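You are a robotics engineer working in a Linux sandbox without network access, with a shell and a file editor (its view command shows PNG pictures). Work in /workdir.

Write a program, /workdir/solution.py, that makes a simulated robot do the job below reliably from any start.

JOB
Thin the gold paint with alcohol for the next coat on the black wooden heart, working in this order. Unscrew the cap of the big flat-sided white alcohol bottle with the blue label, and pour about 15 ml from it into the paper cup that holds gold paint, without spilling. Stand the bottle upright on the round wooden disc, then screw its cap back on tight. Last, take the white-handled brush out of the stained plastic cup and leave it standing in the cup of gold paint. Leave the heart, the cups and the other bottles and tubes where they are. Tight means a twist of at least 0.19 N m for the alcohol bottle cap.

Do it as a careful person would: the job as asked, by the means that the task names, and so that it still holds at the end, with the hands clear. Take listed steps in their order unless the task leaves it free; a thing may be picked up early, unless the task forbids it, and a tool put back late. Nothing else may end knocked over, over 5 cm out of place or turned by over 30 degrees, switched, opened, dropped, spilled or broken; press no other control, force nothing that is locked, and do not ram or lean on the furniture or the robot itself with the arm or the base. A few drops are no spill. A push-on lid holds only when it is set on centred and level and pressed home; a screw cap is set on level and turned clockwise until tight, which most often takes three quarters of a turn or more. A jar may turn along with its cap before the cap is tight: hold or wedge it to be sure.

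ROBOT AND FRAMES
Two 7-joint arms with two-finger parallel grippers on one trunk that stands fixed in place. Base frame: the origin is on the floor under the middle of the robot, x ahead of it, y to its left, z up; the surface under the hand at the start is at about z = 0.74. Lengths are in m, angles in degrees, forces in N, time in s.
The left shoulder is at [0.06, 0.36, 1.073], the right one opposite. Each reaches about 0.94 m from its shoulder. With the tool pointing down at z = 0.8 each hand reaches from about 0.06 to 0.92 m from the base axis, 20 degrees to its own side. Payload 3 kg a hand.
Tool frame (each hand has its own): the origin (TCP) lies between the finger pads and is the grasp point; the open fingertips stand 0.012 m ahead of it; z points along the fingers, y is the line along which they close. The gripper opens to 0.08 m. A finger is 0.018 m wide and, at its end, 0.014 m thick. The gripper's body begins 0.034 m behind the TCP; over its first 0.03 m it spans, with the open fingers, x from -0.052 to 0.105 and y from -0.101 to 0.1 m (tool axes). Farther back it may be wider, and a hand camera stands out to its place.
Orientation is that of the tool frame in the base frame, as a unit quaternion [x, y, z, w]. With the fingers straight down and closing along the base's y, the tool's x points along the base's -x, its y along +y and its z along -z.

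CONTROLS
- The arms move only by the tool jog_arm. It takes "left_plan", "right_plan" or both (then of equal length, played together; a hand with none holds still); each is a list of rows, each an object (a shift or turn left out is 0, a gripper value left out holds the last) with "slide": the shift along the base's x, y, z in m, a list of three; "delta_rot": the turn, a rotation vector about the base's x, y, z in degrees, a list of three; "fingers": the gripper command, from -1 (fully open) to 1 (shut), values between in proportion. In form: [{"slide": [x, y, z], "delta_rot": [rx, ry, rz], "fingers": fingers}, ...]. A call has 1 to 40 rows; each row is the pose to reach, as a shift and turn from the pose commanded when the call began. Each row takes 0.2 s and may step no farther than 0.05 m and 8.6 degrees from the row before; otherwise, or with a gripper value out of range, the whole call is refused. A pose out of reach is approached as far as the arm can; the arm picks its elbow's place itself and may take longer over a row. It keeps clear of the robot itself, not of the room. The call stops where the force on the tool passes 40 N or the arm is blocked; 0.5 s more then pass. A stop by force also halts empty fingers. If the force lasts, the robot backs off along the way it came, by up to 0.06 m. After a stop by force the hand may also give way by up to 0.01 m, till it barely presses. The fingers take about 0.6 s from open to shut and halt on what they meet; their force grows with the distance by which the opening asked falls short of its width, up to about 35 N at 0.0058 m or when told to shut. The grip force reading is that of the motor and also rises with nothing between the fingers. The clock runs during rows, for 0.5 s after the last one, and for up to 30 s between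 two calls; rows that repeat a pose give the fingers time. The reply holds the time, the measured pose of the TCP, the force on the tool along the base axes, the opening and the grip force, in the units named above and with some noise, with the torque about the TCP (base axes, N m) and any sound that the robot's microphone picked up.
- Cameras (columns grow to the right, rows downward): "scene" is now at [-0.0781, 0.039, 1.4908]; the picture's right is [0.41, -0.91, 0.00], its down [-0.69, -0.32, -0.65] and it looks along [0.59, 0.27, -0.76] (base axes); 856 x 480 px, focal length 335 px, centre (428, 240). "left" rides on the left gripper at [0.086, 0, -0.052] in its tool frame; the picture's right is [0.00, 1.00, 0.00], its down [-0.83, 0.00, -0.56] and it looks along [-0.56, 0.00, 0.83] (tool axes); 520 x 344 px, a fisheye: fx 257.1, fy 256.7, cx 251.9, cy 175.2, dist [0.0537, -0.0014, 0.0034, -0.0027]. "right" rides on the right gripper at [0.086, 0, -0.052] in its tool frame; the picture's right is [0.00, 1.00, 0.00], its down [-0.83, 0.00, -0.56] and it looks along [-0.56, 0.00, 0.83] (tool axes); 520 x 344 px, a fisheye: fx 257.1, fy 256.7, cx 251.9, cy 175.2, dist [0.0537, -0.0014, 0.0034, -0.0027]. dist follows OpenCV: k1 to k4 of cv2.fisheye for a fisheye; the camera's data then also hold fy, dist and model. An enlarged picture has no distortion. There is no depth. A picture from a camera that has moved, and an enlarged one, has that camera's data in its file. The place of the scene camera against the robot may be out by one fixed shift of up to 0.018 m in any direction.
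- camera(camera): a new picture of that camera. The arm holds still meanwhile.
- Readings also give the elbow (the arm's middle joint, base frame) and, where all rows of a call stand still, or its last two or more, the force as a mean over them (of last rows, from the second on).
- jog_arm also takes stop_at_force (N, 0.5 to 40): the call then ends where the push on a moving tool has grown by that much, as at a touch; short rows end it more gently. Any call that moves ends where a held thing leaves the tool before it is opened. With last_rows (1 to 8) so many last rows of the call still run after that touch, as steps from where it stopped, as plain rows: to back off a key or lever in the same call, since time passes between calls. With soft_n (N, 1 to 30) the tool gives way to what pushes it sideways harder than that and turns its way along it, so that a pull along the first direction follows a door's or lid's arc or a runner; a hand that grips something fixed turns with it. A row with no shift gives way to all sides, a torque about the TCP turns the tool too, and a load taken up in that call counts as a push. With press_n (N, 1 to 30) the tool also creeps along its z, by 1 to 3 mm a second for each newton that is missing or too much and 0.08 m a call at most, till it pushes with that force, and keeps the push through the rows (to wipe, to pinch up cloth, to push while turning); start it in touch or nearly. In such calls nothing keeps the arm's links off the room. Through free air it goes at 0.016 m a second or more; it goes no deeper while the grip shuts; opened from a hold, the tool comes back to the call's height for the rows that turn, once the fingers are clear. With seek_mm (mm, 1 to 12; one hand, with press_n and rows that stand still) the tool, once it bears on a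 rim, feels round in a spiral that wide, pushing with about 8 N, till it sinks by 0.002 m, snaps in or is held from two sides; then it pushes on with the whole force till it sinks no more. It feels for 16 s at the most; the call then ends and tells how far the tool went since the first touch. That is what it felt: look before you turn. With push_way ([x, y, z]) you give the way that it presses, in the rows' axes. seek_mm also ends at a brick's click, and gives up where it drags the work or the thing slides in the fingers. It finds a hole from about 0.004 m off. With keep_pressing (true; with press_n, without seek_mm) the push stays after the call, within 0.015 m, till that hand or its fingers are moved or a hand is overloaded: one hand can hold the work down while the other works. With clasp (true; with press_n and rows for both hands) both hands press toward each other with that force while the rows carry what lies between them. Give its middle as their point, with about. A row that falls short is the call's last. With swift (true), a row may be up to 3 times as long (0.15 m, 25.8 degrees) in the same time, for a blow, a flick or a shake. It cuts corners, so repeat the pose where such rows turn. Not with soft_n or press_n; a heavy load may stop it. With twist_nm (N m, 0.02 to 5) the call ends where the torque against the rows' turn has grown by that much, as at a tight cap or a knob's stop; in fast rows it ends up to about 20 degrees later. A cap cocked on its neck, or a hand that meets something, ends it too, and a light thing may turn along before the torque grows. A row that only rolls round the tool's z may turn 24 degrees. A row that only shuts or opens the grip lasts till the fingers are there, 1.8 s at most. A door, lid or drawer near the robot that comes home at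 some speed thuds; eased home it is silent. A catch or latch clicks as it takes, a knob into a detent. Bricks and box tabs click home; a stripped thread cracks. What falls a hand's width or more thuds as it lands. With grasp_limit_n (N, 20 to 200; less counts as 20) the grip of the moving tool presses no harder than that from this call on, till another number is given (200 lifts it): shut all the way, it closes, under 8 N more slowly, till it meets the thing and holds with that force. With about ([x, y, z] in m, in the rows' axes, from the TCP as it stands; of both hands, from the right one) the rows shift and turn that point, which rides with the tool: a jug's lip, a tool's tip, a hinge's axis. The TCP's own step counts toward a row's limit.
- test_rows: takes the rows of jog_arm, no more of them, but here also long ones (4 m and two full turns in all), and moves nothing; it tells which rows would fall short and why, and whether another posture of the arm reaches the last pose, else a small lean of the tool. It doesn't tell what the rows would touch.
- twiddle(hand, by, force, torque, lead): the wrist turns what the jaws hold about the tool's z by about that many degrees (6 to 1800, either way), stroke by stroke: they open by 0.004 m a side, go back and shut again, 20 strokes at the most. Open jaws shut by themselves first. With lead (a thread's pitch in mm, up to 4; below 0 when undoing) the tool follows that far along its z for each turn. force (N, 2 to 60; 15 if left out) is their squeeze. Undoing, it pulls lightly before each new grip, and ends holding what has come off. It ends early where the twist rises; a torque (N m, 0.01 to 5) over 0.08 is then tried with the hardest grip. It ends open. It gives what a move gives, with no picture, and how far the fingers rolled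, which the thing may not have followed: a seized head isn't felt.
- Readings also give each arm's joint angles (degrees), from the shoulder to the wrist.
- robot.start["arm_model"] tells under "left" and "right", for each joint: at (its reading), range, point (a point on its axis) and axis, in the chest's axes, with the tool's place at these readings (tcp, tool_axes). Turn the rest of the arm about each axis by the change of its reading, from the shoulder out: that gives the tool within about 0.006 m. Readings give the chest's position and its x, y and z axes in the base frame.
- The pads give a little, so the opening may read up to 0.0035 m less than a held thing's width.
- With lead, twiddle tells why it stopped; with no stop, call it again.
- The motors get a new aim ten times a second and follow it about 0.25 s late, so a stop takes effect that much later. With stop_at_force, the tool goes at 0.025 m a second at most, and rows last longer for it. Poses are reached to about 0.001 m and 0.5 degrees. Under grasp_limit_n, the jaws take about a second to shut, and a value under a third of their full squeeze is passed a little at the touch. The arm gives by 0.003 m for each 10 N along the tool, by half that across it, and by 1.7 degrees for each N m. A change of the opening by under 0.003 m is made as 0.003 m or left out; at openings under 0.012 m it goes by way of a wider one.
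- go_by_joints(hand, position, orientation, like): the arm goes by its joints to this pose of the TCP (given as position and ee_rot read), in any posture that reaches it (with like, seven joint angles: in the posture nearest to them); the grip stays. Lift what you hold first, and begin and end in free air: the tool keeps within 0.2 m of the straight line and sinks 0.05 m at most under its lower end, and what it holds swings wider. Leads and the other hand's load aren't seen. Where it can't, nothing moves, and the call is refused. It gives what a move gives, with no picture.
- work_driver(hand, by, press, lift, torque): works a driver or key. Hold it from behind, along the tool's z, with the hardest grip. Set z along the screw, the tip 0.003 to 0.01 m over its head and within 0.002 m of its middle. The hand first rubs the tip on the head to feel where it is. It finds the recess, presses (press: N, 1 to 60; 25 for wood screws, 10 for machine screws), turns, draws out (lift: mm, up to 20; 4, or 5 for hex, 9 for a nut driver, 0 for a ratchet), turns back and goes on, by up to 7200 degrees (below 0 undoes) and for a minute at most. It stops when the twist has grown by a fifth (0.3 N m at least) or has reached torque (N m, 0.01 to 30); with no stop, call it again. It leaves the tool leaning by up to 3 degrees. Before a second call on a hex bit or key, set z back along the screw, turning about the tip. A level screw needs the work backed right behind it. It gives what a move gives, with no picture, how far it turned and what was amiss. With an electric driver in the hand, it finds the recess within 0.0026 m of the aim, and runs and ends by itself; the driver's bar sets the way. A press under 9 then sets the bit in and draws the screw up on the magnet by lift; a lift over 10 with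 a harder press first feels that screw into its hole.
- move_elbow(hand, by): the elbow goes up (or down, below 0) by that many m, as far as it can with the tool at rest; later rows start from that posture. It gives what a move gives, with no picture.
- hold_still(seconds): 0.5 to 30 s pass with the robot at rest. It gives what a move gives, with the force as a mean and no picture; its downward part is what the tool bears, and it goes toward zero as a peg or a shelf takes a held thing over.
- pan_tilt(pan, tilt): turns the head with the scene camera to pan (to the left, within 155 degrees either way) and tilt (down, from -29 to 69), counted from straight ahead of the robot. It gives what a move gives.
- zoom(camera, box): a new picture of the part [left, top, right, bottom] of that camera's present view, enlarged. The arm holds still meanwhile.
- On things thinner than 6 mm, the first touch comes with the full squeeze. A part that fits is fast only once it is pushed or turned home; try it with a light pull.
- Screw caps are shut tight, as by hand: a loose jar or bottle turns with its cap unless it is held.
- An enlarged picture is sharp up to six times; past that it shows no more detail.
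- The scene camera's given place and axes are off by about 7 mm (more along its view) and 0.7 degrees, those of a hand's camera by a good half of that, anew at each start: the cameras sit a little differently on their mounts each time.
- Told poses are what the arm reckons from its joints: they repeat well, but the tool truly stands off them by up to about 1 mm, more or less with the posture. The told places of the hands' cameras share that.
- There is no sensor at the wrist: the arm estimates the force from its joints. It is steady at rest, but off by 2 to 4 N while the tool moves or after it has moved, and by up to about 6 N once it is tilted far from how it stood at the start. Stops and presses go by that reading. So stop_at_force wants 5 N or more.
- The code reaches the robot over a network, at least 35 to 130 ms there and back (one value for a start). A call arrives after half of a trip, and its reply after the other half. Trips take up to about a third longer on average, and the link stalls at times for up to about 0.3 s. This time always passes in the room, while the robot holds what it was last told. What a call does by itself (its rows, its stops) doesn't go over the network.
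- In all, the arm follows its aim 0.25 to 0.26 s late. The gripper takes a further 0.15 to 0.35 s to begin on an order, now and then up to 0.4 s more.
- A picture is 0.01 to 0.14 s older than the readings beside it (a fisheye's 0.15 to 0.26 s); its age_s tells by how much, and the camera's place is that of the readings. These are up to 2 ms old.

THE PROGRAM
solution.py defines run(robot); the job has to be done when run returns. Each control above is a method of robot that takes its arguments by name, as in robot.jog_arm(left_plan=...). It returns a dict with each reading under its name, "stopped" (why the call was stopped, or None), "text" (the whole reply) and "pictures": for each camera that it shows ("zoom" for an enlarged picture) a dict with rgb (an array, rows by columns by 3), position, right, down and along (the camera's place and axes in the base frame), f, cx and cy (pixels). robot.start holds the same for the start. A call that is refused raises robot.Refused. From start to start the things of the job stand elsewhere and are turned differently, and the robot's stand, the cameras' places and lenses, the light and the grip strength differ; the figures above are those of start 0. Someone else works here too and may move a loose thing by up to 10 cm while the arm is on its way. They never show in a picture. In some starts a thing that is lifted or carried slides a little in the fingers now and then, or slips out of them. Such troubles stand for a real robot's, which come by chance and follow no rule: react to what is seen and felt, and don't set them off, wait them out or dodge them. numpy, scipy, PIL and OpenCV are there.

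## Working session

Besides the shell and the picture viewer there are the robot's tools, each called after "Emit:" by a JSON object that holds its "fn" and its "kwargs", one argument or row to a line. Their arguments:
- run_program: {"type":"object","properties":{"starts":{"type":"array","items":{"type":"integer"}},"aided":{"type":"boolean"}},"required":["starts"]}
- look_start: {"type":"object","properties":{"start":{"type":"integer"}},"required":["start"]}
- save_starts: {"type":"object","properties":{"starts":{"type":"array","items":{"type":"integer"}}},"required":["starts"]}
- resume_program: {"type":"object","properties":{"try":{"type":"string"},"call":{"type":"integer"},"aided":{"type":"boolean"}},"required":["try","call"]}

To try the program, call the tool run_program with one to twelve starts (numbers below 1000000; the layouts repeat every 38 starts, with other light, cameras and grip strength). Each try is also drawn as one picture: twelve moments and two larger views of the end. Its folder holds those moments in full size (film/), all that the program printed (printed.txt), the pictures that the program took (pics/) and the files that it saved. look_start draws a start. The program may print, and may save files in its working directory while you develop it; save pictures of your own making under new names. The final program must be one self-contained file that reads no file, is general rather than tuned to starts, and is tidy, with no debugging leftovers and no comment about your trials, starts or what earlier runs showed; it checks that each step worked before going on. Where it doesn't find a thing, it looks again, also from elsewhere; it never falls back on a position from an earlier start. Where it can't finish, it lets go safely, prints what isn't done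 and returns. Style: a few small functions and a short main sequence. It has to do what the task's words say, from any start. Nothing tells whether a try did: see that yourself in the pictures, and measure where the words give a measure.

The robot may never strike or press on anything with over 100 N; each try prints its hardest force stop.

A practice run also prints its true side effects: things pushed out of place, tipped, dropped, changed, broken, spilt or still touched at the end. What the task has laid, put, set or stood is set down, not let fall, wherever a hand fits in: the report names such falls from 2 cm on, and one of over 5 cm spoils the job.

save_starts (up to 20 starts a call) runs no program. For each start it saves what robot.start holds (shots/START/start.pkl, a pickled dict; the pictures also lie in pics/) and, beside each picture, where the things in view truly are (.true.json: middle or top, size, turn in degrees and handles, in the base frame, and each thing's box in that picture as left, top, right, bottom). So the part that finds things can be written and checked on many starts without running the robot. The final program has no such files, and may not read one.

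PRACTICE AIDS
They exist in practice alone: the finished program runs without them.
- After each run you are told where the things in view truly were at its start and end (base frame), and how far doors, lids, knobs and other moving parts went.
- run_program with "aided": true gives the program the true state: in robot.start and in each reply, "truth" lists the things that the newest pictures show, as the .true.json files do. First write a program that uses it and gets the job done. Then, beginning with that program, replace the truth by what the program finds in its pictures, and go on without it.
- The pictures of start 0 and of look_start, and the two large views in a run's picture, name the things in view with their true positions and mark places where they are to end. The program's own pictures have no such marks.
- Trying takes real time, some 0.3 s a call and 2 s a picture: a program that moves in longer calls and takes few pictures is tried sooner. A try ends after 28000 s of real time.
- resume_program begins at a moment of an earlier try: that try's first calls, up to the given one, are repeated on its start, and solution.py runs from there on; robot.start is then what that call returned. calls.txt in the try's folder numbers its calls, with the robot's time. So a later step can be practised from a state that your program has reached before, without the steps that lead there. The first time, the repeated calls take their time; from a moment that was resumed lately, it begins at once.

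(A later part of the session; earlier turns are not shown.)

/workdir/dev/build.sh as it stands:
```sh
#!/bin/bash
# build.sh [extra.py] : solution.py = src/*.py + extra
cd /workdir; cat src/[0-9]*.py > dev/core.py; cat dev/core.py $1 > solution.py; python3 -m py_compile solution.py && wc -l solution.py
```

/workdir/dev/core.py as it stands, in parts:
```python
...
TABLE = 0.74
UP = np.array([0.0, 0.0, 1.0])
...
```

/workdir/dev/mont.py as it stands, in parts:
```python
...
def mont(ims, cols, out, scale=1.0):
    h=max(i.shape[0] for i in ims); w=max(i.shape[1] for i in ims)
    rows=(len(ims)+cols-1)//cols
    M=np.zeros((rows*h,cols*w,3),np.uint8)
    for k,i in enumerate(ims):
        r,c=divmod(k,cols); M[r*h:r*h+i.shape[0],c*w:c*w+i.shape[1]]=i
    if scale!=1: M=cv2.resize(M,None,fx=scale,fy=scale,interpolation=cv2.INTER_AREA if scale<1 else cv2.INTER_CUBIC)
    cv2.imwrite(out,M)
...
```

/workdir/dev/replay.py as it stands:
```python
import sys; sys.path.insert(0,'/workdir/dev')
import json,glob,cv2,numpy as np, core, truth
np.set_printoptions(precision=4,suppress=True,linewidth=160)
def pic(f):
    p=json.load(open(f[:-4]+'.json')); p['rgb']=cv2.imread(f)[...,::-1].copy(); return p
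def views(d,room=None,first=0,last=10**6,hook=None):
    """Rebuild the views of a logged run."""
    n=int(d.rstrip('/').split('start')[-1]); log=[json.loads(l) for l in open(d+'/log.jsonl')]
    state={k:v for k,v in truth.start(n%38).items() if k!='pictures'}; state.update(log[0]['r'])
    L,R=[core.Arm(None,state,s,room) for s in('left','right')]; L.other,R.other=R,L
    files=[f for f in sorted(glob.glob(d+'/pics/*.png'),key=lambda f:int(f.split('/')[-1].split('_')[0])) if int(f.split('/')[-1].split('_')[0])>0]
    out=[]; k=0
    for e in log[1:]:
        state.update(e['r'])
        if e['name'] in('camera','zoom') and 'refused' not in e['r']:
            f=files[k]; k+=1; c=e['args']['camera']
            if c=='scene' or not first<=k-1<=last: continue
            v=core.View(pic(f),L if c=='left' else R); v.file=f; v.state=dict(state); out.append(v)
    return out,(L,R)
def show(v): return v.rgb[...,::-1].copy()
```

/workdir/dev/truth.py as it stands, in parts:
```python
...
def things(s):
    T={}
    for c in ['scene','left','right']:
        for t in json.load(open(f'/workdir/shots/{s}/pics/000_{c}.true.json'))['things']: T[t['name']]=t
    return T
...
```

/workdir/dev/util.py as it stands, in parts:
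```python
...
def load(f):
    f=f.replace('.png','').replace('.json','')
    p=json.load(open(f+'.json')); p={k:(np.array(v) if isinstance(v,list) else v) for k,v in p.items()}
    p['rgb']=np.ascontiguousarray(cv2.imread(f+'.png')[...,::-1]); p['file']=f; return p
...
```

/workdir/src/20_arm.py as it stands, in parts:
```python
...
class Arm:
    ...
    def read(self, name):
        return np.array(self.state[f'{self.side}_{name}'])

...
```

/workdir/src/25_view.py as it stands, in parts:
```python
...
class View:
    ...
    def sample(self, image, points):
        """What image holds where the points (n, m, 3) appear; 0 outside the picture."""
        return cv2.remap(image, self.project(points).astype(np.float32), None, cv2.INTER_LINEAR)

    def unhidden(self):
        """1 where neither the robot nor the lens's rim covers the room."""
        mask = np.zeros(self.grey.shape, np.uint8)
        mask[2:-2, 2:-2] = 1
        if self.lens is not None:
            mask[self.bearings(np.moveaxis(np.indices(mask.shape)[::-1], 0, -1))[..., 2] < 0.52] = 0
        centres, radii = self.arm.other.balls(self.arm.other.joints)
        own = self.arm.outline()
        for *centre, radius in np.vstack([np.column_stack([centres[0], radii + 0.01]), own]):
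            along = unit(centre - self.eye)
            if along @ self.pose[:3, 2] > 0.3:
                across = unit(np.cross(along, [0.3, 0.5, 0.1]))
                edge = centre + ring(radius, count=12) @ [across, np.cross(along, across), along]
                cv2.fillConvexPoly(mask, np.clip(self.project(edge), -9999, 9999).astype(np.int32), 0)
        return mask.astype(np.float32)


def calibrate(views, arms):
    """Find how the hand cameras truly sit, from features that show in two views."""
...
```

Emit:
{"fn": "run_program", "kwargs": {
  "starts": [38,41,43,46,51,55,61,64,69,74,75,47]
}}

```text
start 38: the program ran to its end; ended at 130 s after 155 calls; force stops 0; side effects: none; picture: runs/012_start38/film.png
truly, at the start (base frame, m): alcohol bottle middle [0.819, 0.558, 0.823], turned -83.0 degrees; gold paint cup middle [0.539, 0.196, 0.768], turned -119.0 degrees; round blank middle [0.524, -0.097, 0.743], turned -38.0 degrees; art brush middle [0.77, 0.393, 0.814], turned -136.0 degrees; tote lid middle [0.304, 0.655, 0.886], turned -50.0 degrees; texture paste tube middle [0.63, 0.332, 0.837], turned -146.0 degrees; red paint tube middle [0.611, 0.272, 0.83], turned -142.0 degrees; pearl paint flip lid middle [0.746, 0.042, 0.836], turned to -0.0 degrees (shut 0.0, open 150.0); tube cap middle [0.63, 0.332, 0.754], turned -146.0 degrees; tube cap middle [0.61, 0.272, 0.751], turned -142.0 degrees; pearl paint cap middle [0.746, 0.043, 0.824], turned 40.0 degrees; gold paint flip lid middle [0.768, -0.015, 0.836], turned to -0.0 degrees (shut 0.0, open 150.0); red stir stick middle [0.659, 0.158, 0.791], turned 25.0 degrees; gold paint cap middle [0.768, -0.015, 0.824], turned 45.0 degrees; red paint cup middle [0.653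, 0.175, 0.768], turned 39.0 degrees; pearl paint bottle middle [0.746, 0.043, 0.784], turned 40.0 degrees
truly, at the end (base frame, m): alcohol bottle middle [0.819, 0.558, 0.823], turned -83.0 degrees; gold paint cup middle [0.539, 0.196, 0.768], turned -119.0 degrees; round blank middle [0.524, -0.097, 0.743], turned -38.0 degrees; art brush middle [0.77, 0.393, 0.814], turned -136.0 degrees
truly, parts that move: pearl paint flip lid turns from 0 (shut) to 150 (open) degrees: -0 at the start, -0 to -0 on the way, -0 at the end; gold paint flip lid turns from 0 (shut) to 150 (open) degrees: -0 at the start, -0 to -0 on the way, -0 at the end

start 41: the program ran to its end; ended at 149 s after 154 calls; force stops 0; side effects: none; picture: runs/012_start41/film.png
truly, at the start (base frame, m): alcohol bottle middle [0.308, -0.517, 0.823], turned 111.0 degrees; gold paint cup middle [0.736, -0.527, 0.768], turned 74.0 degrees; round blank middle [0.912, -0.22, 0.743], turned -67.0 degrees; art brush middle [0.478, -0.433, 0.814], turned -1.0 degrees; painted heart middle [0.553, -0.043, 0.795], turned 90.0 degrees; portion cup middle [0.486, 0.022, 0.766], turned -37.0 degrees; portion cup middle [0.606, -0.129, 0.766], turned -19.0 degrees; gold paint flip lid middle [0.768, -0.146, 0.836], turned to -0.0 degrees (shut 0.0, open 150.0); portion cup middle [0.495, -0.138, 0.766], turned -28.0 degrees; gold paint cap middle [0.768, -0.146, 0.824], turned 180.0 degrees; pearl paint flip lid middle [0.743, -0.202, 0.836], turned to -0.0 degrees (shut 0.0, open 150.0); pearl paint cap middle [0.743, -0.202, 0.824], turned 175.0 degrees; gold paint bottle middle [0.768, -0.146, 0.784], turned 180.0 degrees; pearl paint bottle middle [0.743, -0.202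, 0.784], turned 175.0 degrees; tote lid middle [0.37, -0.945, 0.886], turned 90.0 degrees; alcohol bottle cap middle [0.308, -0.517, 0.902], turned 111.0 degrees
truly, at the end (base frame, m): alcohol bottle middle [0.308, -0.517, 0.823], turned 111.0 degrees; gold paint cup middle [0.736, -0.527, 0.768], turned 74.0 degrees; round blank middle [0.912, -0.22, 0.743], turned -67.0 degrees; art brush middle [0.478, -0.433, 0.814], turned -1.0 degrees; alcohol sprayer trigger middle [0.335, 0.294, 0.92], turned to -0.0 degrees (shut 0.0, open 20.0); alcohol bottle cap middle [0.308, -0.517, 0.902], turned 111.0 degrees; medium pump middle [0.36, 0.45, 0.935], slid to -0.0 (shut 0.0, open 0.013); alcohol sprayer middle [0.335, 0.325, 0.852], turned 90.0 degrees; pouring cup middle [0.435, 0.275, 0.775], turned 90.0 degrees; medium bottle middle [0.345, 0.45, 0.822], turned 90.0 degrees; clean paper cup middle [0.455, 0.365, 0.768], turned 110.0 degrees
truly, parts that move: gold paint flip lid turns from 0 (shut) to 150 (open) degrees: -0 at the start, -0 to -0 on the way, -0 at the end; pearl paint flip lid turns from 0 (shut) to 150 (open) degrees: -0 at the start, -0 to -0 on the way, -0 at the end; alcohol sprayer trigger turns from 0 (shut) to 20 (open) degrees: -0 at the start, -0 to -0 on the way, -0 at the end; medium pump slides from 0 (shut) to 13 (open) mm: -0 at the start, -0 to -0 on the way, -0 at the end; heat tool switch turns from 9 (shut) to -9 (open) degrees: 9 at the start, 9 to 9 on the way, 9 at the end; spinner platter turns from 0 (shut) to 360 (open) degrees: 0 at the start, 0 to 0 on the way, 0 at the end; kitchen scale tare button slides from 0 (shut) to 2 (open) mm: -0 at the start, -0 to -0 on the way, -0 at the end; blue paint flip lid turns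 from 0 (shut) to 150 (open) degrees: -0 at the start, -0 to -0 on the way, -0 at the end

start 43: the program ran to its end; ended at 139 s after 157 calls; force stops 0; side effects: none; picture: runs/012_start43/film.png
truly, at the start (base frame, m): alcohol bottle middle [0.936, 0.164, 0.823], turned -101.0 degrees; gold paint cup middle [0.719, -0.009, 0.768], turned 84.0 degrees; round blank middle [0.261, -0.014, 0.743], turned -50.0 degrees; art brush middle [0.822, 0.133, 0.814], turned 179.0 degrees; gold paint flip lid middle [0.532, -0.154, 0.836], turned to -0.0 degrees (shut 0.0, open 150.0); pearl paint flip lid middle [0.557, -0.098, 0.836], turned to -0.0 degrees (shut 0.0, open 150.0); gold paint cap middle [0.532, -0.154, 0.824], turned -1.0 degrees; pearl paint cap middle [0.557, -0.098, 0.824], turned -5.0 degrees; red paint tube middle [0.623, 0.16, 0.83], turned 173.0 degrees; texture paste tube middle [0.68, 0.189, 0.837], turned 169.0 degrees; gold paint bottle middle [0.532, -0.154, 0.784], turned -1.0 degrees; pearl paint bottle middle [0.557, -0.098, 0.784], turned -5.0 degrees; tube cap middle [0.623, 0.16, 0.751], turned 173.0 degrees; red stir stick middle [0.577, 0.046, 0.791], turned -20.0 degrees; tube cap middle [0.68, 0.189, 0.754], turned 169.0 degrees; portion cup middle [0.694, -0.17, 0.766], turned 161.0 degrees
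truly, at the end (base frame, m): alcohol bottle middle [0.936, 0.164, 0.823], turned -101.0 degrees; gold paint cup middle [0.719, -0.009, 0.768], turned 84.0 degrees; round blank middle [0.261, -0.014, 0.743], turned -50.0 degrees; art brush middle [0.822, 0.133, 0.814], turned 179.0 degrees
truly, parts that move: gold paint flip lid turns from 0 (shut) to 150 (open) degrees: -0 at the start, -0 to -0 on the way, -0 at the end; pearl paint flip lid turns from 0 (shut) to 150 (open) degrees: -0 at the start, -0 to -0 on the way, -0 at the end; alcohol sprayer trigger turns from 0 (shut) to 20 (open) degrees: -0 at the start, -0 to -0 on the way, -0 at the end; medium pump slides from 0 (shut) to 13 (open) mm: -0 at the start, -0 to -0 on the way, -0 at the end; heat tool switch turns from 9 (shut) to -9 (open) degrees: 9 at the start, 9 to 9 on the way, 9 at the end

start 46: the program ran to its end; ended at 128 s after 155 calls; force stops 0; side effects: none; picture: runs/012_start46/film.png
truly, at the start (base frame, m): alcohol bottle middle [0.955, 0.423, 0.823], turned -8.0 degrees; gold paint cup middle [0.672, 0.002, 0.768], turned -7.0 degrees; round blank middle [0.361, 0.009, 0.743], turned -131.0 degrees; art brush middle [0.77, 0.393, 0.814], turned -136.0 degrees; texture paste tube middle [0.63, 0.332, 0.837], turned -146.0 degrees; red paint tube middle [0.611, 0.271, 0.83], turned -142.0 degrees; tube cap middle [0.63, 0.332, 0.754], turned -146.0 degrees; tube cap middle [0.611, 0.271, 0.751], turned -142.0 degrees; gold paint flip lid middle [0.768, -0.015, 0.836], turned to -0.0 degrees (shut 0.0, open 150.0); tote lid middle [0.304, 0.655, 0.886], turned -50.0 degrees; pearl paint flip lid middle [0.746, 0.042, 0.836], turned to -0.0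 degrees (shut 0.0, open 150.0); gold paint cap middle [0.768, -0.015, 0.824], turned 44.0 degrees; pearl paint cap middle [0.746, 0.042, 0.824], turned 40.0 degrees; silver stir stick middle [0.727, 0.308, 0.791], turned 132.0 degrees; silver paint cup middle [0.714, 0.297, 0.768], turned 31.0 degrees; red stir stick middle [0.659, 0.158, 0.791], turned 25.0 degrees
truly, at the end (base frame, m): alcohol bottle middle [0.955, 0.423, 0.823], turned -8.0 degrees; gold paint cup middle [0.672, 0.002, 0.768], turned -7.0 degrees; round blank middle [0.361, 0.009, 0.743], turned -131.0 degrees; art brush middle [0.77, 0.393, 0.814], turned -136.0 degrees
truly, parts that move: gold paint flip lid turns from 0 (shut) to 150 (open) degrees: -0 at the start, -0 to -0 on the way, -0 at the end; pearl paint flip lid turns from 0 (shut) to 150 (open) degrees: -0 at the start, -0 to -0 on the way, -0 at the end

start 51: the program ran to its end; ended at 144 s after 159 calls; force stops 0; side effects: none; picture: runs/012_start51/film.png
truly, at the start (base frame, m): alcohol bottle middle [0.93, 0.114, 0.823], turned 92.0 degrees; gold paint cup middle [0.499, 0.133, 0.768], turned 99.0 degrees; round blank middle [0.35, -0.15, 0.743], turned -14.0 degrees; art brush middle [0.822, 0.133, 0.814], turned 179.0 degrees; gold paint flip lid middle [0.532, -0.154, 0.836], turned to -0.0 degrees (shut 0.0, open 150.0); pearl paint flip lid middle [0.557, -0.098, 0.836], turned to -0.0 degrees (shut 0.0, open 150.0); gold paint cap middle [0.532, -0.154, 0.824], turned -1.0 degrees; pearl paint cap middle [0.557, -0.098, 0.824], turned -5.0 degrees; gold paint bottle middle [0.532, -0.154, 0.784], turned -1.0 degrees; pearl paint bottle middle [0.557, -0.098, 0.784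], turned -5.0 degrees; red paint tube middle [0.623, 0.16, 0.83], turned 173.0 degrees; texture paste tube middle [0.68, 0.189, 0.837], turned 169.0 degrees; red stir stick middle [0.577, 0.046, 0.791], turned -20.0 degrees; portion cup middle [0.694, -0.17, 0.766], turned 161.0 degrees; tube cap middle [0.623, 0.16, 0.751], turned 173.0 degrees; red paint cup middle [0.585, 0.061, 0.768], turned -6.0 degrees
truly, at the end (base frame, m): alcohol bottle middle [0.93, 0.114, 0.823], turned 92.0 degrees; gold paint cup middle [0.499, 0.133, 0.768], turned 99.0 degrees; round blank middle [0.35, -0.15, 0.743], turned -14.0 degrees; art brush middle [0.822, 0.133, 0.814], turned 179.0 degrees
truly, parts that move: gold paint flip lid turns from 0 (shut) to 150 (open) degrees: -0 at the start, -0 to -0 on the way, -0 at the end; pearl paint flip lid turns from 0 (shut) to 150 (open) degrees: -0 at the start, -0 to -0 on the way, -0 at the end; alcohol sprayer trigger turns from 0 (shut) to 20 (open) degrees: -0 at the start, -0 to -0 on the way, -0 at the end; medium pump slides from 0 (shut) to 13 (open) mm: -0 at the start, -0 to -0 on the way, -0 at the end; heat tool switch turns from 9 (shut) to -9 (open) degrees: 9 at the start, 9 to 9 on the way, 9 at the end

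start 55: the program ran to its end; ended at 136 s after 154 calls; force stops 0; side effects: none; picture: runs/012_start55/film.png
truly, at the start (base frame, m): alcohol bottle middle [0.237, -0.344, 0.823], turned 101.0 degrees; gold paint cup middle [0.49, -0.324, 0.768], turned 2.0 degrees; round blank middle [0.91, -0.36, 0.743], turned 123.0 degrees; art brush middle [0.428, -0.483, 0.814], turned -1.0 degrees; texture paste tube middle [0.571, -0.539, 0.837], turned -11.0 degrees; alcohol bottle cap middle [0.237, -0.344, 0.902], turned 101.0 degrees; painted heart middle [0.503, -0.093, 0.795], turned 90.0 degrees; silver stir stick middle [0.518, -0.454, 0.791], turned -93.0 degrees; portion cup middle [0.436, -0.028, 0.766], turned -37.0 degrees; stained cup middle [0.428, -0.457, 0.771], turned 159.0 degrees; red paint tube middle [0.627, -0.51, 0.83], turned -7.0 degrees; alcohol sprayer trigger middle [0.285, 0.244, 0.92], turned to -0.0 degrees (shut 0.0, open 20.0); silver paint cup middle [0.536, -0.455, 0.768], turned 166.0 degrees; portion cup middle [0.445, -0.188, 0.766], turned -28.0 degrees; portion cup middle [0.556, -0.179, 0.766], turned -19.0 degrees; tube cap middle [0.57, -0.539, 0.754], turned -11.0 degrees
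truly, at the end (base frame, m): alcohol bottle middle [0.237, -0.344, 0.823], turned 101.0 degrees; gold paint cup middle [0.49, -0.324, 0.768], turned 2.0 degrees; round blank middle [0.91, -0.36, 0.743], turned 123.0 degrees; art brush middle [0.428, -0.483, 0.814], turned -1.0 degrees; alcohol sprayer trigger middle [0.285, 0.244, 0.92], turned to -0.0 degrees (shut 0.0, open 20.0); medium pump middle [0.31, 0.4, 0.935], slid to -0.0 (shut 0.0, open 0.013); alcohol sprayer middle [0.285, 0.275, 0.852], turned 90.0 degrees; alcohol bottle cap middle [0.237, -0.344, 0.902], turned 101.0 degrees; pouring cup middle [0.385, 0.225, 0.775], turned 90.0 degrees; medium bottle middle [0.295, 0.4, 0.822], turned 90.0 degrees; clean paper cup middle [0.405, 0.315, 0.768], turned 110.0 degrees; texture paste tube middle [0.571, -0.539, 0.837], turned -11.0 degrees; clean paper cup middle [0.395, 0.4, 0.768], turned 90.0 degrees; stained cup middle [0.428, -0.457, 0.771], turned 159.0 degrees
truly, parts that move: alcohol sprayer trigger turns from 0 (shut) to 20 (open) degrees: -0 at the start, -0 to -0 on the way, -0 at the end; medium pump slides from 0 (shut) to 13 (open) mm: -0 at the start, -0 to -0 on the way, -0 at the end; heat tool switch turns from 9 (shut) to -9 (open) degrees: 9 at the start, 9 to 9 on the way, 9 at the end; pearl paint flip lid turns from 0 (shut) to 150 (open) degrees: -0 at the start, -0 to -0 on the way, -0 at the end; gold paint flip lid turns from 0 (shut) to 150 (open) degrees: -0 at the start, -0 to -0 on the way, -0 at the end; spinner platter turns from 0 (shut) to 360 (open) degrees: 0 at the start, 0 to 0 on the way, 0 at the end; blue paint flip lid turns from 0 (shut) to 150 (open) degrees: -0 at the start, -0 to -0 on the way, -0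 at the end; kitchen scale tare button slides from 0 (shut) to 2 (open) mm: -0 at the start, -0 to -0 on the way, -0 at the end

start 61: the program ran to its end; ended at 128 s after 154 calls; force stops 0; side effects: none; picture: runs/012_start61/film.png
truly, at the start (base frame, m): alcohol bottle middle [0.796, 0.039, 0.823], turned 161.0 degrees; gold paint cup middle [0.773, 0.285, 0.768], turned 157.0 degrees; round blank middle [0.269, 0.159, 0.743], turned -92.0 degrees; art brush middle [0.822, 0.183, 0.814], turned 179.0 degrees; gold paint flip lid middle [0.532, -0.104, 0.836], turned to -0.0 degrees (shut 0.0, open 150.0); gold paint cap middle [0.532, -0.104, 0.824], turned -1.0 degrees; pearl paint flip lid middle [0.557, -0.048, 0.836], turned to -0.0 degrees (shut 0.0, open 150.0); pearl paint cap middle [0.557, -0.048, 0.824], turned -5.0 degrees; gold paint bottle middle [0.532, -0.104, 0.784], turned -1.0 degrees; texture paste tube middle [0.68, 0.239, 0.837], turned 169.0 degrees; red paint tube middle [0.623, 0.21, 0.83], turned 173.0 degrees; pearl paint bottle middle [0.557, -0.048, 0.784], turned -5.0 degrees; portion cup middle [0.694, -0.121, 0.766], turned 161.0 degrees; portion cup middle [0.691, -0.249, 0.766], turned 157.0 degrees; alcohol bottle cap middle [0.796, 0.039, 0.902], turned 161.0 degrees; painted heart middle [0.747, -0.207, 0.795], turned -90.0 degrees
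truly, at the end (base frame, m): alcohol bottle middle [0.796, 0.039, 0.823], turned 161.0 degrees; gold paint cup middle [0.773, 0.285, 0.768], turned 157.0 degrees; round blank middle [0.269, 0.159, 0.743], turned -92.0 degrees; art brush middle [0.822, 0.183, 0.814], turned 179.0 degrees
truly, parts that move: gold paint flip lid turns from 0 (shut) to 150 (open) degrees: -0 at the start, -0 to -0 on the way, -0 at the end; pearl paint flip lid turns from 0 (shut) to 150 (open) degrees: -0 at the start, -0 to -0 on the way, -0 at the end; alcohol sprayer trigger turns from 0 (shut) to 20 (open) degrees: -0 at the start, -0 to -0 on the way, -0 at the end; medium pump slides from 0 (shut) to 13 (open) mm: -0 at the start, -0 to -0 on the way, -0 at the end; heat tool switch turns from 9 (shut) to -9 (open) degrees: 9 at the start, 9 to 9 on the way, 9 at the end

start 64: the program ran to its end; ended at 137 s after 152 calls; force stops 0; side effects: none; picture: runs/012_start64/film.png
truly, at the start (base frame, m): alcohol bottle middle [0.349, -0.261, 0.823], turned 124.0 degrees; gold paint cup middle [0.539, -0.278, 0.768], turned 25.0 degrees; round blank middle [0.905, -0.105, 0.743], turned -110.0 degrees; art brush middle [0.478, -0.433, 0.814], turned -1.0 degrees; alcohol bottle cap middle [0.349, -0.261, 0.902], turned 124.0 degrees; painted heart middle [0.553, -0.043, 0.795], turned 90.0 degrees; portion cup middle [0.486, 0.022, 0.766], turned -37.0 degrees; portion cup middle [0.495, -0.138, 0.766], turned -28.0 degrees; alcohol sprayer trigger middle [0.335, 0.294, 0.92], turned to -0.0 degrees (shut 0.0, open 20.0); stained cup middle [0.478, -0.407, 0.771], turned 159.0 degrees; portion cup middle [0.606, -0.129, 0.766], turned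 -19.0 degrees; texture paste tube middle [0.62, -0.489, 0.837], turned -11.0 degrees; silver stir stick middle [0.568, -0.403, 0.791], turned -93.0 degrees; silver paint cup middle [0.586, -0.405, 0.768], turned 166.0 degrees; red paint tube middle [0.677, -0.46, 0.83], turned -7.0 degrees; pouring cup middle [0.435, 0.275, 0.775], turned 90.0 degrees
truly, at the end (base frame, m): alcohol bottle middle [0.349, -0.261, 0.823], turned 124.0 degrees; gold paint cup middle [0.539, -0.278, 0.768], turned 25.0 degrees; round blank middle [0.905, -0.105, 0.743], turned -110.0 degrees; art brush middle [0.478, -0.433, 0.814], turned -1.0 degrees; alcohol sprayer trigger middle [0.335, 0.294, 0.92], turned to -0.0 degrees (shut 0.0, open 20.0); medium pump middle [0.36, 0.45, 0.935], slid to -0.0 (shut 0.0, open 0.013); alcohol sprayer middle [0.335, 0.325, 0.852], turned 90.0 degrees; pouring cup middle [0.435, 0.275, 0.775], turned 90.0 degrees; medium bottle middle [0.345, 0.45, 0.822], turned 90.0 degrees; alcohol bottle cap middle [0.349, -0.261, 0.902], turned 124.0 degrees; clean paper cup middle [0.455, 0.365, 0.768], turned 110.0 degrees
truly, parts that move: alcohol sprayer trigger turns from 0 (shut) to 20 (open) degrees: -0 at the start, -0 to -0 on the way, -0 at the end; medium pump slides from 0 (shut) to 13 (open) mm: -0 at the start, -0 to -0 on the way, -0 at the end; pearl paint flip lid turns from 0 (shut) to 150 (open) degrees: -0 at the start, -0 to -0 on the way, -0 at the end; gold paint flip lid turns from 0 (shut) to 150 (open) degrees: -0 at the start, -0 to -0 on the way, -0 at the end; heat tool switch turns from 9 (shut) to -9 (open) degrees: 9 at the start, 9 to 9 on the way, 9 at the end; spinner platter turns from 0 (shut) to 360 (open) degrees: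 0 at the start, 0 to 0 on the way, 0 at the end; blue paint flip lid turns from 0 (shut) to 150 (open) degrees: -0 at the start, -0 to -0 on the way, -0 at the end; kitchen scale tare button slides from 0 (shut) to 2 (open) mm: -0 at the start, -0 to -0 on the way, -0 at the end

start 69: the program ran to its end; ended at 140 s after 159 calls; force stops 0; side effects: none; picture: runs/012_start69/film.png
truly, at the start (base frame, m): alcohol bottle middle [0.959, 0.249, 0.823], turned 70.0 degrees; gold paint cup middle [0.848, 0.093, 0.768], turned -110.0 degrees; round blank middle [0.248, 0.151, 0.743], turned -51.0 degrees; art brush middle [0.822, 0.233, 0.814], turned 179.0 degrees; gold paint flip lid middle [0.532, -0.054, 0.836], turned to -0.0 degrees (shut 0.0, open 150.0); gold paint cap middle [0.532, -0.054, 0.824], turned -1.0 degrees; pearl paint flip lid middle [0.557, 0.002, 0.836], turned to -0.0 degrees (shut 0.0, open 150.0); red paint tube middle [0.624, 0.26, 0.83], turned 173.0 degrees; pearl paint cap middle [0.557, 0.002, 0.824], turned -5.0 degrees; texture paste tube middle [0.68, 0.289, 0.837], turned 169.0 degrees; red stir stick middle [0.577, 0.146, 0.791], turned -20.0 degrees; gold paint bottle middle [0.532, -0.054, 0.784], turned -1.0 degrees; pearl paint bottle middle [0.557, 0.002, 0.784], turned -5.0 degrees; red paint cup middle [0.586, 0.161, 0.768], turned -6.0 degrees; portion cup middle [0.694, -0.071, 0.766], turned 161.0 degrees; tube cap middle [0.624, 0.26, 0.751], turned 173.0 degrees
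truly, at the end (base frame, m): alcohol bottle middle [0.959, 0.249, 0.823], turned 70.0 degrees; gold paint cup middle [0.848, 0.093, 0.768], turned -110.0 degrees; round blank middle [0.248, 0.151, 0.743], turned -51.0 degrees; art brush middle [0.822, 0.233, 0.814], turned 179.0 degrees
truly, parts that move: gold paint flip lid turns from 0 (shut) to 150 (open) degrees: -0 at the start, -0 to -0 on the way, -0 at the end; pearl paint flip lid turns from 0 (shut) to 150 (open) degrees: -0 at the start, -0 to -0 on the way, -0 at the end; medium pump slides from 0 (shut) to 13 (open) mm: -0 at the start, -0 to -0 on the way, -0 at the end; alcohol sprayer trigger turns from 0 (shut) to 20 (open) degrees: -0 at the start, -0 to -0 on the way, -0 at the end; heat tool switch turns from 9 (shut) to -9 (open) degrees: 9 at the start, 9 to 9 on the way, 9 at the end

start 74: the program ran to its end; ended at 133 s after 151 calls; force stops 0; side effects: none; picture: runs/012_start74/film.png
truly, at the start (base frame, m): alcohol bottle middle [0.393, -0.381, 0.823], turned -42.0 degrees; gold paint cup middle [0.844, -0.378, 0.768], turned -97.0 degrees; round blank middle [0.945, -0.329, 0.743], turned 125.0 degrees; art brush middle [0.528, -0.383, 0.814], turned -1.0 degrees; alcohol bottle cap middle [0.393, -0.381, 0.902], turned -42.0 degrees; painted heart middle [0.603, 0.007, 0.795], turned 90.0 degrees; portion cup middle [0.545, -0.088, 0.766], turned -28.0 degrees; portion cup middle [0.536, 0.072, 0.766], turned -37.0 degrees; stained cup middle [0.528, -0.357, 0.771], turned 159.0 degrees; texture paste tube middle [0.67, -0.439, 0.837], turned -11.0 degrees; tote lid middle [0.42, -0.895, 0.886], turned 90.0 degrees; portion cup middle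 [0.656, -0.079, 0.766], turned -19.0 degrees; silver stir stick middle [0.618, -0.353, 0.791], turned -93.0 degrees; alcohol sprayer trigger middle [0.385, 0.344, 0.92], turned to -0.0 degrees (shut 0.0, open 20.0); silver paint cup middle [0.636, -0.355, 0.768], turned 166.0 degrees
truly, at the end (base frame, m): alcohol bottle middle [0.393, -0.381, 0.823], turned -42.0 degrees; gold paint cup middle [0.844, -0.378, 0.768], turned -97.0 degrees; round blank middle [0.945, -0.329, 0.743], turned 125.0 degrees; art brush middle [0.528, -0.383, 0.814], turned -1.0 degrees; alcohol sprayer trigger middle [0.385, 0.344, 0.92], turned to -0.0 degrees (shut 0.0, open 20.0); alcohol bottle cap middle [0.393, -0.381, 0.902], turned -42.0 degrees; alcohol sprayer middle [0.385, 0.375, 0.852], turned 90.0 degrees; medium pump middle [0.41, 0.5, 0.935], slid to -0.0 (shut 0.0, open 0.013); pouring cup middle [0.485, 0.325, 0.775], turned 90.0 degrees
truly, parts that move: alcohol sprayer trigger turns from 0 (shut) to 20 (open) degrees: -0 at the start, -0 to -0 on the way, -0 at the end; medium pump slides from 0 (shut) to 13 (open) mm: -0 at the start, -0 to -0 on the way, -0 at the end; pearl paint flip lid turns from 0 (shut) to 150 (open) degrees: -0 at the start, -0 to -0 on the way, -0 at the end; gold paint flip lid turns from 0 (shut) to 150 (open) degrees: -0 at the start, -0 to -0 on the way, -0 at the end; heat tool switch turns from 9 (shut) to -9 (open) degrees: 9 at the start, 9 to 9 on the way, 9 at the end; kitchen scale tare button slides from 0 (shut) to 2 (open) mm: -0 at the start, -0 to -0 on the way, -0 at the end

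start 75: the program ran to its end; ended at 135 s after 152 calls; force stops 0; side effects: none; picture: runs/012_start75/film.png
truly, at the start (base frame, m): alcohol bottle middle [0.348, -0.221, 0.823], turned -130.0 degrees; gold paint cup middle [0.527, -0.216, 0.768], turned 17.0 degrees; round blank middle [0.956, -0.221, 0.743], turned 50.0 degrees; art brush middle [0.528, -0.383, 0.814], turned -1.0 degrees; alcohol bottle cap middle [0.348, -0.221, 0.902], turned -130.0 degrees; stained cup middle [0.528, -0.357, 0.771], turned 159.0 degrees; texture paste tube middle [0.67, -0.439, 0.837], turned -11.0 degrees; silver stir stick middle [0.618, -0.353, 0.791], turned -93.0 degrees; painted heart middle [0.603, 0.007, 0.795], turned 90.0 degrees; portion cup middle [0.545, -0.088, 0.766], turned -28.0 degrees; portion cup middle [0.536, 0.072, 0.766], turned -37.0 degrees; silver paint cup middle [0.636, -0.355, 0.768], turned 166.0 degrees; tube cap middle [0.67, -0.439, 0.754], turned -11.0 degrees; red paint tube middle [0.727, -0.41, 0.83], turned -7.0 degrees; portion cup middle [0.656, -0.079, 0.766], turned -19.0 degrees; tote lid middle [0.42, -0.895, 0.886], turned 90.0 degrees
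truly, at the end (base frame, m): alcohol bottle middle [0.348, -0.221, 0.823], turned -130.0 degrees; gold paint cup middle [0.527, -0.216, 0.768], turned 17.0 degrees; round blank middle [0.956, -0.221, 0.743], turned 50.0 degrees; art brush middle [0.528, -0.383, 0.814], turned -1.0 degrees; alcohol sprayer trigger middle [0.385, 0.344, 0.92], turned to -0.0 degrees (shut 0.0, open 20.0); alcohol sprayer middle [0.385, 0.375, 0.852], turned 90.0 degrees; medium pump middle [0.41, 0.5, 0.935], slid to -0.0 (shut 0.0, open 0.013); pouring cup middle [0.485, 0.325, 0.775], turned 90.0 degrees; alcohol bottle cap middle [0.348, -0.221, 0.902], turned -130.0 degrees
truly, parts that move: alcohol sprayer trigger turns from 0 (shut) to 20 (open) degrees: -0 at the start, -0 to -0 on the way, -0 at the end; medium pump slides from 0 (shut) to 13 (open) mm: -0 at the start, -0 to -0 on the way, -0 at the end; pearl paint flip lid turns from 0 (shut) to 150 (open) degrees: -0 at the start, -0 to -0 on the way, -0 at the end; gold paint flip lid turns from 0 (shut) to 150 (open) degrees: -0 at the start, -0 to -0 on the way, -0 at the end; heat tool switch turns from 9 (shut) to -9 (open) degrees: 9 at the start, 9 to 9 on the way, 9 at the end; kitchen scale tare button slides from 0 (shut) to 2 (open) mm: -0 at the start, -0 to -0 on the way, -0 at the end

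start 47: the program ran to its end; ended at 136 s after 157 calls; force stops 0; side effects: none; picture: runs/012_start47/film.png
truly, at the start (base frame, m): alcohol bottle middle [0.933, 0.157, 0.823], turned -65.0 degrees; gold paint cup middle [0.664, 0.104, 0.768], turned -8.0 degrees; round blank middle [0.236, 0.026, 0.743], turned -77.0 degrees; art brush middle [0.822, 0.233, 0.814], turned 179.0 degrees; gold paint flip lid middle [0.532, -0.054, 0.836], turned to -0.0 degrees (shut 0.0, open 150.0); red paint tube middle [0.624, 0.26, 0.83], turned 173.0 degrees; gold paint cap middle [0.532, -0.054, 0.824], turned -1.0 degrees; texture paste tube middle [0.68, 0.289, 0.837], turned 169.0 degrees; pearl paint flip lid middle [0.557, 0.002, 0.836], turned to -0.0 degrees (shut 0.0, open 150.0); pearl paint cap middle [0.557, 0.002, 0.824], turned -5.0 degrees; gold paint bottle middle [0.532, -0.054, 0.784], turned -1.0 degrees; tube cap middle [0.624, 0.26, 0.751], turned 173.0 degrees; red stir stick middle [0.577, 0.146, 0.791], turned -20.0 degrees; pearl paint bottle middle [0.557, 0.002, 0.784], turned -5.0 degrees; tube cap middle [0.68, 0.289, 0.754], turned 169.0 degrees; red paint cup middle [0.586, 0.161, 0.768], turned -6.0 degrees
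truly, at the end (base frame, m): alcohol bottle middle [0.933, 0.157, 0.823], turned -65.0 degrees; gold paint cup middle [0.664, 0.104, 0.768], turned -8.0 degrees; round blank middle [0.236, 0.026, 0.743], turned -77.0 degrees; art brush middle [0.822, 0.233, 0.814], turned 179.0 degrees
truly, parts that move: gold paint flip lid turns from 0 (shut) to 150 (open) degrees: -0 at the start, -0 to -0 on the way, -0 at the end; pearl paint flip lid turns from 0 (shut) to 150 (open) degrees: -0 at the start, -0 to -0 on the way, -0 at the end; medium pump slides from 0 (shut) to 13 (open) mm: -0 at the start, -0 to -0 on the way, -0 at the end; alcohol sprayer trigger turns from 0 (shut) to 20 (open) degrees: -0 at the start, -0 to -0 on the way, -0 at the end; heat tool switch turns from 9 (shut) to -9 (open) degrees: 9 at the start, 9 to 9 on the way, 9 at the end
```

```bash
cd /workdir && ls -la --time-style=full-iso runs/012_start*/printed.txt | awk '{print $7,$9}'; for d in runs/012_*; do tail -1 $d/log.jsonl | python3 -c "import json,sys; print(json.loads(sys.stdin.read())['wall'],end=' ')"; done; du -sh runs; df -h /workdir | tail -1
```

```text
07:40:20.752054358 runs/012_start38/printed.txt
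07:41:10.321593297 runs/012_start41/printed.txt
07:42:05.199969097 runs/012_start43/printed.txt
07:42:07.790827548 runs/012_start46/printed.txt
07:40:20.456333574 runs/012_start47/printed.txt
07:41:06.993018902 runs/012_start51/printed.txt
07:40:20.830643316 runs/012_start55/printed.txt
07:41:09.960847404 runs/012_start61/printed.txt
07:42:06.271309402 runs/012_start64/printed.txt
07:40:18.792929823 runs/012_start69/printed.txt
07:41:10.910641067 runs/012_start74/printed.txt
07:42:04.467225107 runs/012_start75/printed.txt
271.5 279.1 252.7 254.2 271.7 275.0 278.5 253.6 251.6 280.0 256.9 248.5 332M	runs
/dev/vda        252G  1.8G   80G   3% /
```

```bash
cd /workdir && cat > src/30_room.py <<'E'


# ---------------------------------------------------------------- the map of the room

def level_grid(centre, reach, height, step=0.002):
    a = np.arange(-reach, reach + step / 2, step)
    return np.stack(np.broadcast_arrays(centre[0] + a[:, None], centre[1] + a, height), -1)


def blur(image, sigma):
    return cv2.GaussianBlur(image, (0, 0), sigma)


def stereo(views, step=0.002):
    """Points on the edges that three nearby views show, found by sweeping a level plane."""
    eye, flats = views[0].eye, []
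    grid = level_grid(eye, 0.62, TABLE, step)
    for view in views:
        flat = np.log(view.sample(view.colour, grid) + 12).mean(2)
        clear = cv2.erode(view.sample(view.clear, grid), np.ones((11, 11)))
        flats.append((blur(flat, 0.8) - blur(flat, 3), clear))
    first, seen = flats[0]
    energy, gains = blur(first * first, 2.2), np.arange(0.3, 2.5, 0.025)
    match = np.zeros((len(gains), *first.shape), np.float32)
    for (k, gain), (view, images) in itertools.product(enumerate(gains), zip(views[1:], flats[1:])):
        base = view.eye - eye
        scale = (view.eye[2] - TABLE) / (eye[2] - TABLE + base[2] * gain)
        x, y = base[:2] * (1 - scale * gain) / step + (1 - scale) * (len(grid) - 1) / 2
        other, clear = (cv2.warpAffine(image, np.array([[scale, 0, y], [0, scale, x]]), first.shape,
                                       flags=cv2.INTER_LINEAR | cv2.WARP_INVERSE_MAP) for image in images)
        match[k] += clear * blur(first * other, 2.2) / np.sqrt(energy * blur(other * other, 2.2) + 1e-12) / 2
    best = match.argmax(0).clip(1, len(gains) - 2)[None]
    a, b, c = (np.take_along_axis(match, best + k, 0)[0] for k in (-1, 0, 1))
    for k in range(-4, 5):
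        np.put_along_axis(match, (best + k).clip(0, len(gains) - 1), -1, 0)
    gain = gains[best[0]] + 0.025 * ((c - a) / np.maximum(4 * b - 2 * a - 2 * c, 1e-6)).clip(-1, 1)
    good = (b > 0.85) & (1 - match.max(0) > 2.5 * (1 - b)) & (seen > 0.99)
    good &= (energy > 0.004 ** 2) & (first ** 2 > 0.5 * energy)
    return eye + (grid - eye)[good] / gain[good][:, None]


def agreed(clouds):
    """The points that another station saw as well."""
    kept = []
    for i, cloud in enumerate(clouds):
        others = spatial.cKDTree(np.vstack(clouds[:i] + clouds[i + 1:]))
        kept.append(cloud[np.isfinite(others.query(cloud, [4], distance_upper_bound=0.012)[0][:, 0])])
    return np.vstack(kept)


class Room:
    """Distance to what stands on and round the table: a height map, and balls for the things of the job."""

    STEP = 0.006
    CELLS = level_grid([0.6, 0], 0.96, TABLE, STEP)
    UNSEEN = 1.0

    def __init__(self):
        self.things = {}
        self.paper = np.zeros(self.CELLS.shape[:2], bool)
        self.set_height(np.full(self.paper.shape, self.UNSEEN))

    def index(self, points):
        return (points - self.CELLS[0, 0])[..., :3] / self.STEP

    def set_height(self, height):
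        self.height = height
        levels = np.arange(TABLE, 1.15, self.STEP)
        solid = (levels < height[..., None]) & (height[..., None] > TABLE + 0.022)
        self.field = (ndimage.distance_transform_edt(~solid) * self.STEP).astype(np.float32)

    def distance(self, points, skip=()):
        gap = ndimage.map_coordinates(self.field, np.moveaxis(self.index(points), -1, 0), order=1, mode='nearest')
        for name, thing in self.things.items():
            if name not in skip:
                gap = np.minimum(gap, thing.distance(points))
        return gap

    def survey(self, stations, things):
        """Map all that the stations show but for these things."""
        points = agreed([stereo(views) for views in stations])
        for thing in things:
            points = points[thing.distance(points) > 0.009]
        i, j = self.index(points).round().astype(int).clip(0, len(self.paper) - 1).T[:2]
        top = np.zeros(self.paper.shape)
        np.maximum.at(top, (i, j), np.maximum(points[:, 2], TABLE))
        white, seen, seen_high = np.zeros((3, *top.shape))
        for views in stations:
            seen += views[0].sample(views[0].clear, self.CELLS)
            white += views[0].sample(views[0].clear * views[0].papery(), self.CELLS)
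            seen_high += np.min([view.sample(view.clear, self.CELLS + 0.18 * UP) for view in views], 0)
        self.paper = (white > 0.6 * seen) & (seen > 1.5) & (top < TABLE + 0.022)
        top[(white > 0.5) & (top == 0)] = TABLE
        nearest = ndimage.distance_transform_edt(top == 0, return_distances=False, return_indices=True)
        height = np.where(top > 0, top, ndimage.maximum_filter(top, 5)[tuple(nearest)])
        self.seen_high=seen_high; self.top=top
        self.set_height(np.where(seen_high > 1.5, height, np.maximum(height, self.UNSEEN)))
E
python3 - <<'E'
p='/workdir/src/25_view.py'; s=open(p).read()
s=s.replace('''    def unhidden(self):''','''    def papery(self):
        """1 where the picture is bright and has no colour of its own."""
        light = blur(self.colour, 1)
        return ((light.min(2) > 0.8 * light.max(2)) & (light.mean(2) > 0.7 * np.percentile(self.grey, 95))
                & (light.mean(2) > 130)).astype(np.float32)

    def unhidden(self):''')
open(p,'w').write(s)
E
dev/build.sh; cat > dev/t_map.py <<'E'
import sys; sys.path.insert(0,'/workdir/dev')
from replay import *; from core import *; from mont import mont; import time,pickle,os
def cached(d,room=None):
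    V,arms=views(d,room,last=47); f=d+'/mount.pkl'
    if os.path.exists(f):
        for a,m in zip(arms,pickle.load(open(f,'rb'))): a.mount=m
    else:
        calibrate(V[::3]+V[1::3],arms); pickle.dump([a.mount for a in arms],open(f,'wb'))
    return V,arms
_st=core.stereo
def stereo_cached(views):
    f=views[0].file[:-4]+'.cloud.npy'
    if not os.path.exists(f): np.save(f,_st(views).astype(np.float32))
    return np.load(f).astype(float)
core.stereo=stereo_cached
def draw(room):
    im=cv2.applyColorMap(np.clip((room.height-0.72)/0.28*255,0,255).astype(np.uint8),cv2.COLORMAP_TURBO)
    im[room.paper]=230
    return cv2.resize(im[::-1,::-1][40:270],None,fx=2,fy=2,interpolation=cv2.INTER_NEAREST)
if __name__=='__main__':
    ims=[]
    for d in sys.argv[1:]:
        t=time.time(); V,arms=cached(d); t1=time.time()
        room=Room(); room.survey([V[i:i+3] for i in range(0,len(V),3)],[]); print(d,t1-t,time.time()-t1)
        ims.append(draw(room))
    mont(ims,3,'/workdir/dev/m0.png')
E
export OMP_NUM_THREADS=1; (python3 dev/t_map.py runs/012_start{38,41,43,46,47,51} > /tmp/a.txt &  python3 dev/t_map.py runs/012_start{55,61,64,69,74,75} >/tmp/b.txt; wait); cat /tmp/a.txt /tmp/b.txt | cut -c1-170; python3 dev/t_map.py runs/012_* > /dev/null
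```

```text
518 solution.py
6165 13325 0.3400244711084454 [-0.7419  0.8597  0.2172 -1.0419 -0.8171 -0.3189  0.5553 -0.3146  0.5709  0.2162 -0.0511  0.1967]
runs/012_start38 12.474334955215454 30.640825510025024
15960 25608 0.3155888941409058 [-0.3722 -0.5957  5.0206 -1.2672 -0.3188  1.4475 -0.4214 -0.0728  2.3444 -0.0151 -1.4058 -0.1583]
runs/012_start41 17.52300715446472 33.364131450653076
9966 18807 0.3525890062173297 [ 1.1921 -0.5859  3.7265  1.2186  0.9146  0.1998  1.8575  0.8271 -2.4313  0.8289  0.5567 -0.3697]
runs/012_start43 19.05020308494568 32.77603602409363
5430 11948 0.372486923729063 [ 0.0266  1.1544  0.5929 -0.4255 -0.6681  0.0631  0.9214 -0.1669 -0.1315  0.3248 -0.2043 -0.7876]
runs/012_start46 12.062329053878784 30.30541205406189
9506 15641 0.35041620353016634 [ 0.6084  0.6403  1.8018 -0.9299  0.1087 -0.0041 -0.2883 -0.6489 -3.3258  0.499   0.5415 -0.491 ]
runs/012_start47 10.741479396820068 30.076878786087036
8524 15356 0.37489177668845297 [-0.2857  0.0348  2.4019 -1.0559  0.626   1.1164  0.1976  1.1404  0.6374 -0.8793 -0.7769 -0.7989]
runs/012_start51 11.511307716369629 29.139711380004883
14660 21541 0.33770398442964644 [-1.2233  0.0236 -5.0776  0.803  -0.6695  0.7656 -0.368  -0.444  -5.9018  1.163   1.9746 -0.433 ]
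runs/012_start55 12.927579402923584 30.221189975738525
13017 23145 0.3051077376539672 [-0.113  -0.2657  0.6379  0.4135  0.0552 -1.2608 -0.0349  0.6886  0.2878 -1.0943 -0.4915 -0.2863]
runs/012_start61 19.690762519836426 35.300496339797974
17288 25699 0.34145173237897997 [ 0.1921  0.1476  0.2195  0.105  -0.6178 -1.352   0.2373  0.3243 -3.5889  0.9769  0.8497  0.5324]
runs/012_start64 16.340909719467163 34.34765887260437
8424 14319 0.3374663283320247 [-0.3112  0.1366  0.3015 -0.101  -0.867   1.2019  0.59    0.6805  0.5338  0.4768  0.2752  1.0189]
runs/012_start69 10.566314458847046 29.729386568069458
13104 23299 0.34282122773531787 [-0.8167  0.2241 -1.0707 -0.1663 -1.3696 -1.1143  1.1859  1.0498 -2.7414 -0.3192 -0.44    0.2536]
runs/012_start74 21.255104541778564 29.4301278591156
13024 21392 0.32928973182560584 [-0.4298  0.173   0.1564 -1.3304 -0.0016  0.0501 -0.076  -0.0359 -2.0481  0.3317 -2.3446 -0.1947]
runs/012_start75 12.5928053855896 28.174051523208618
```

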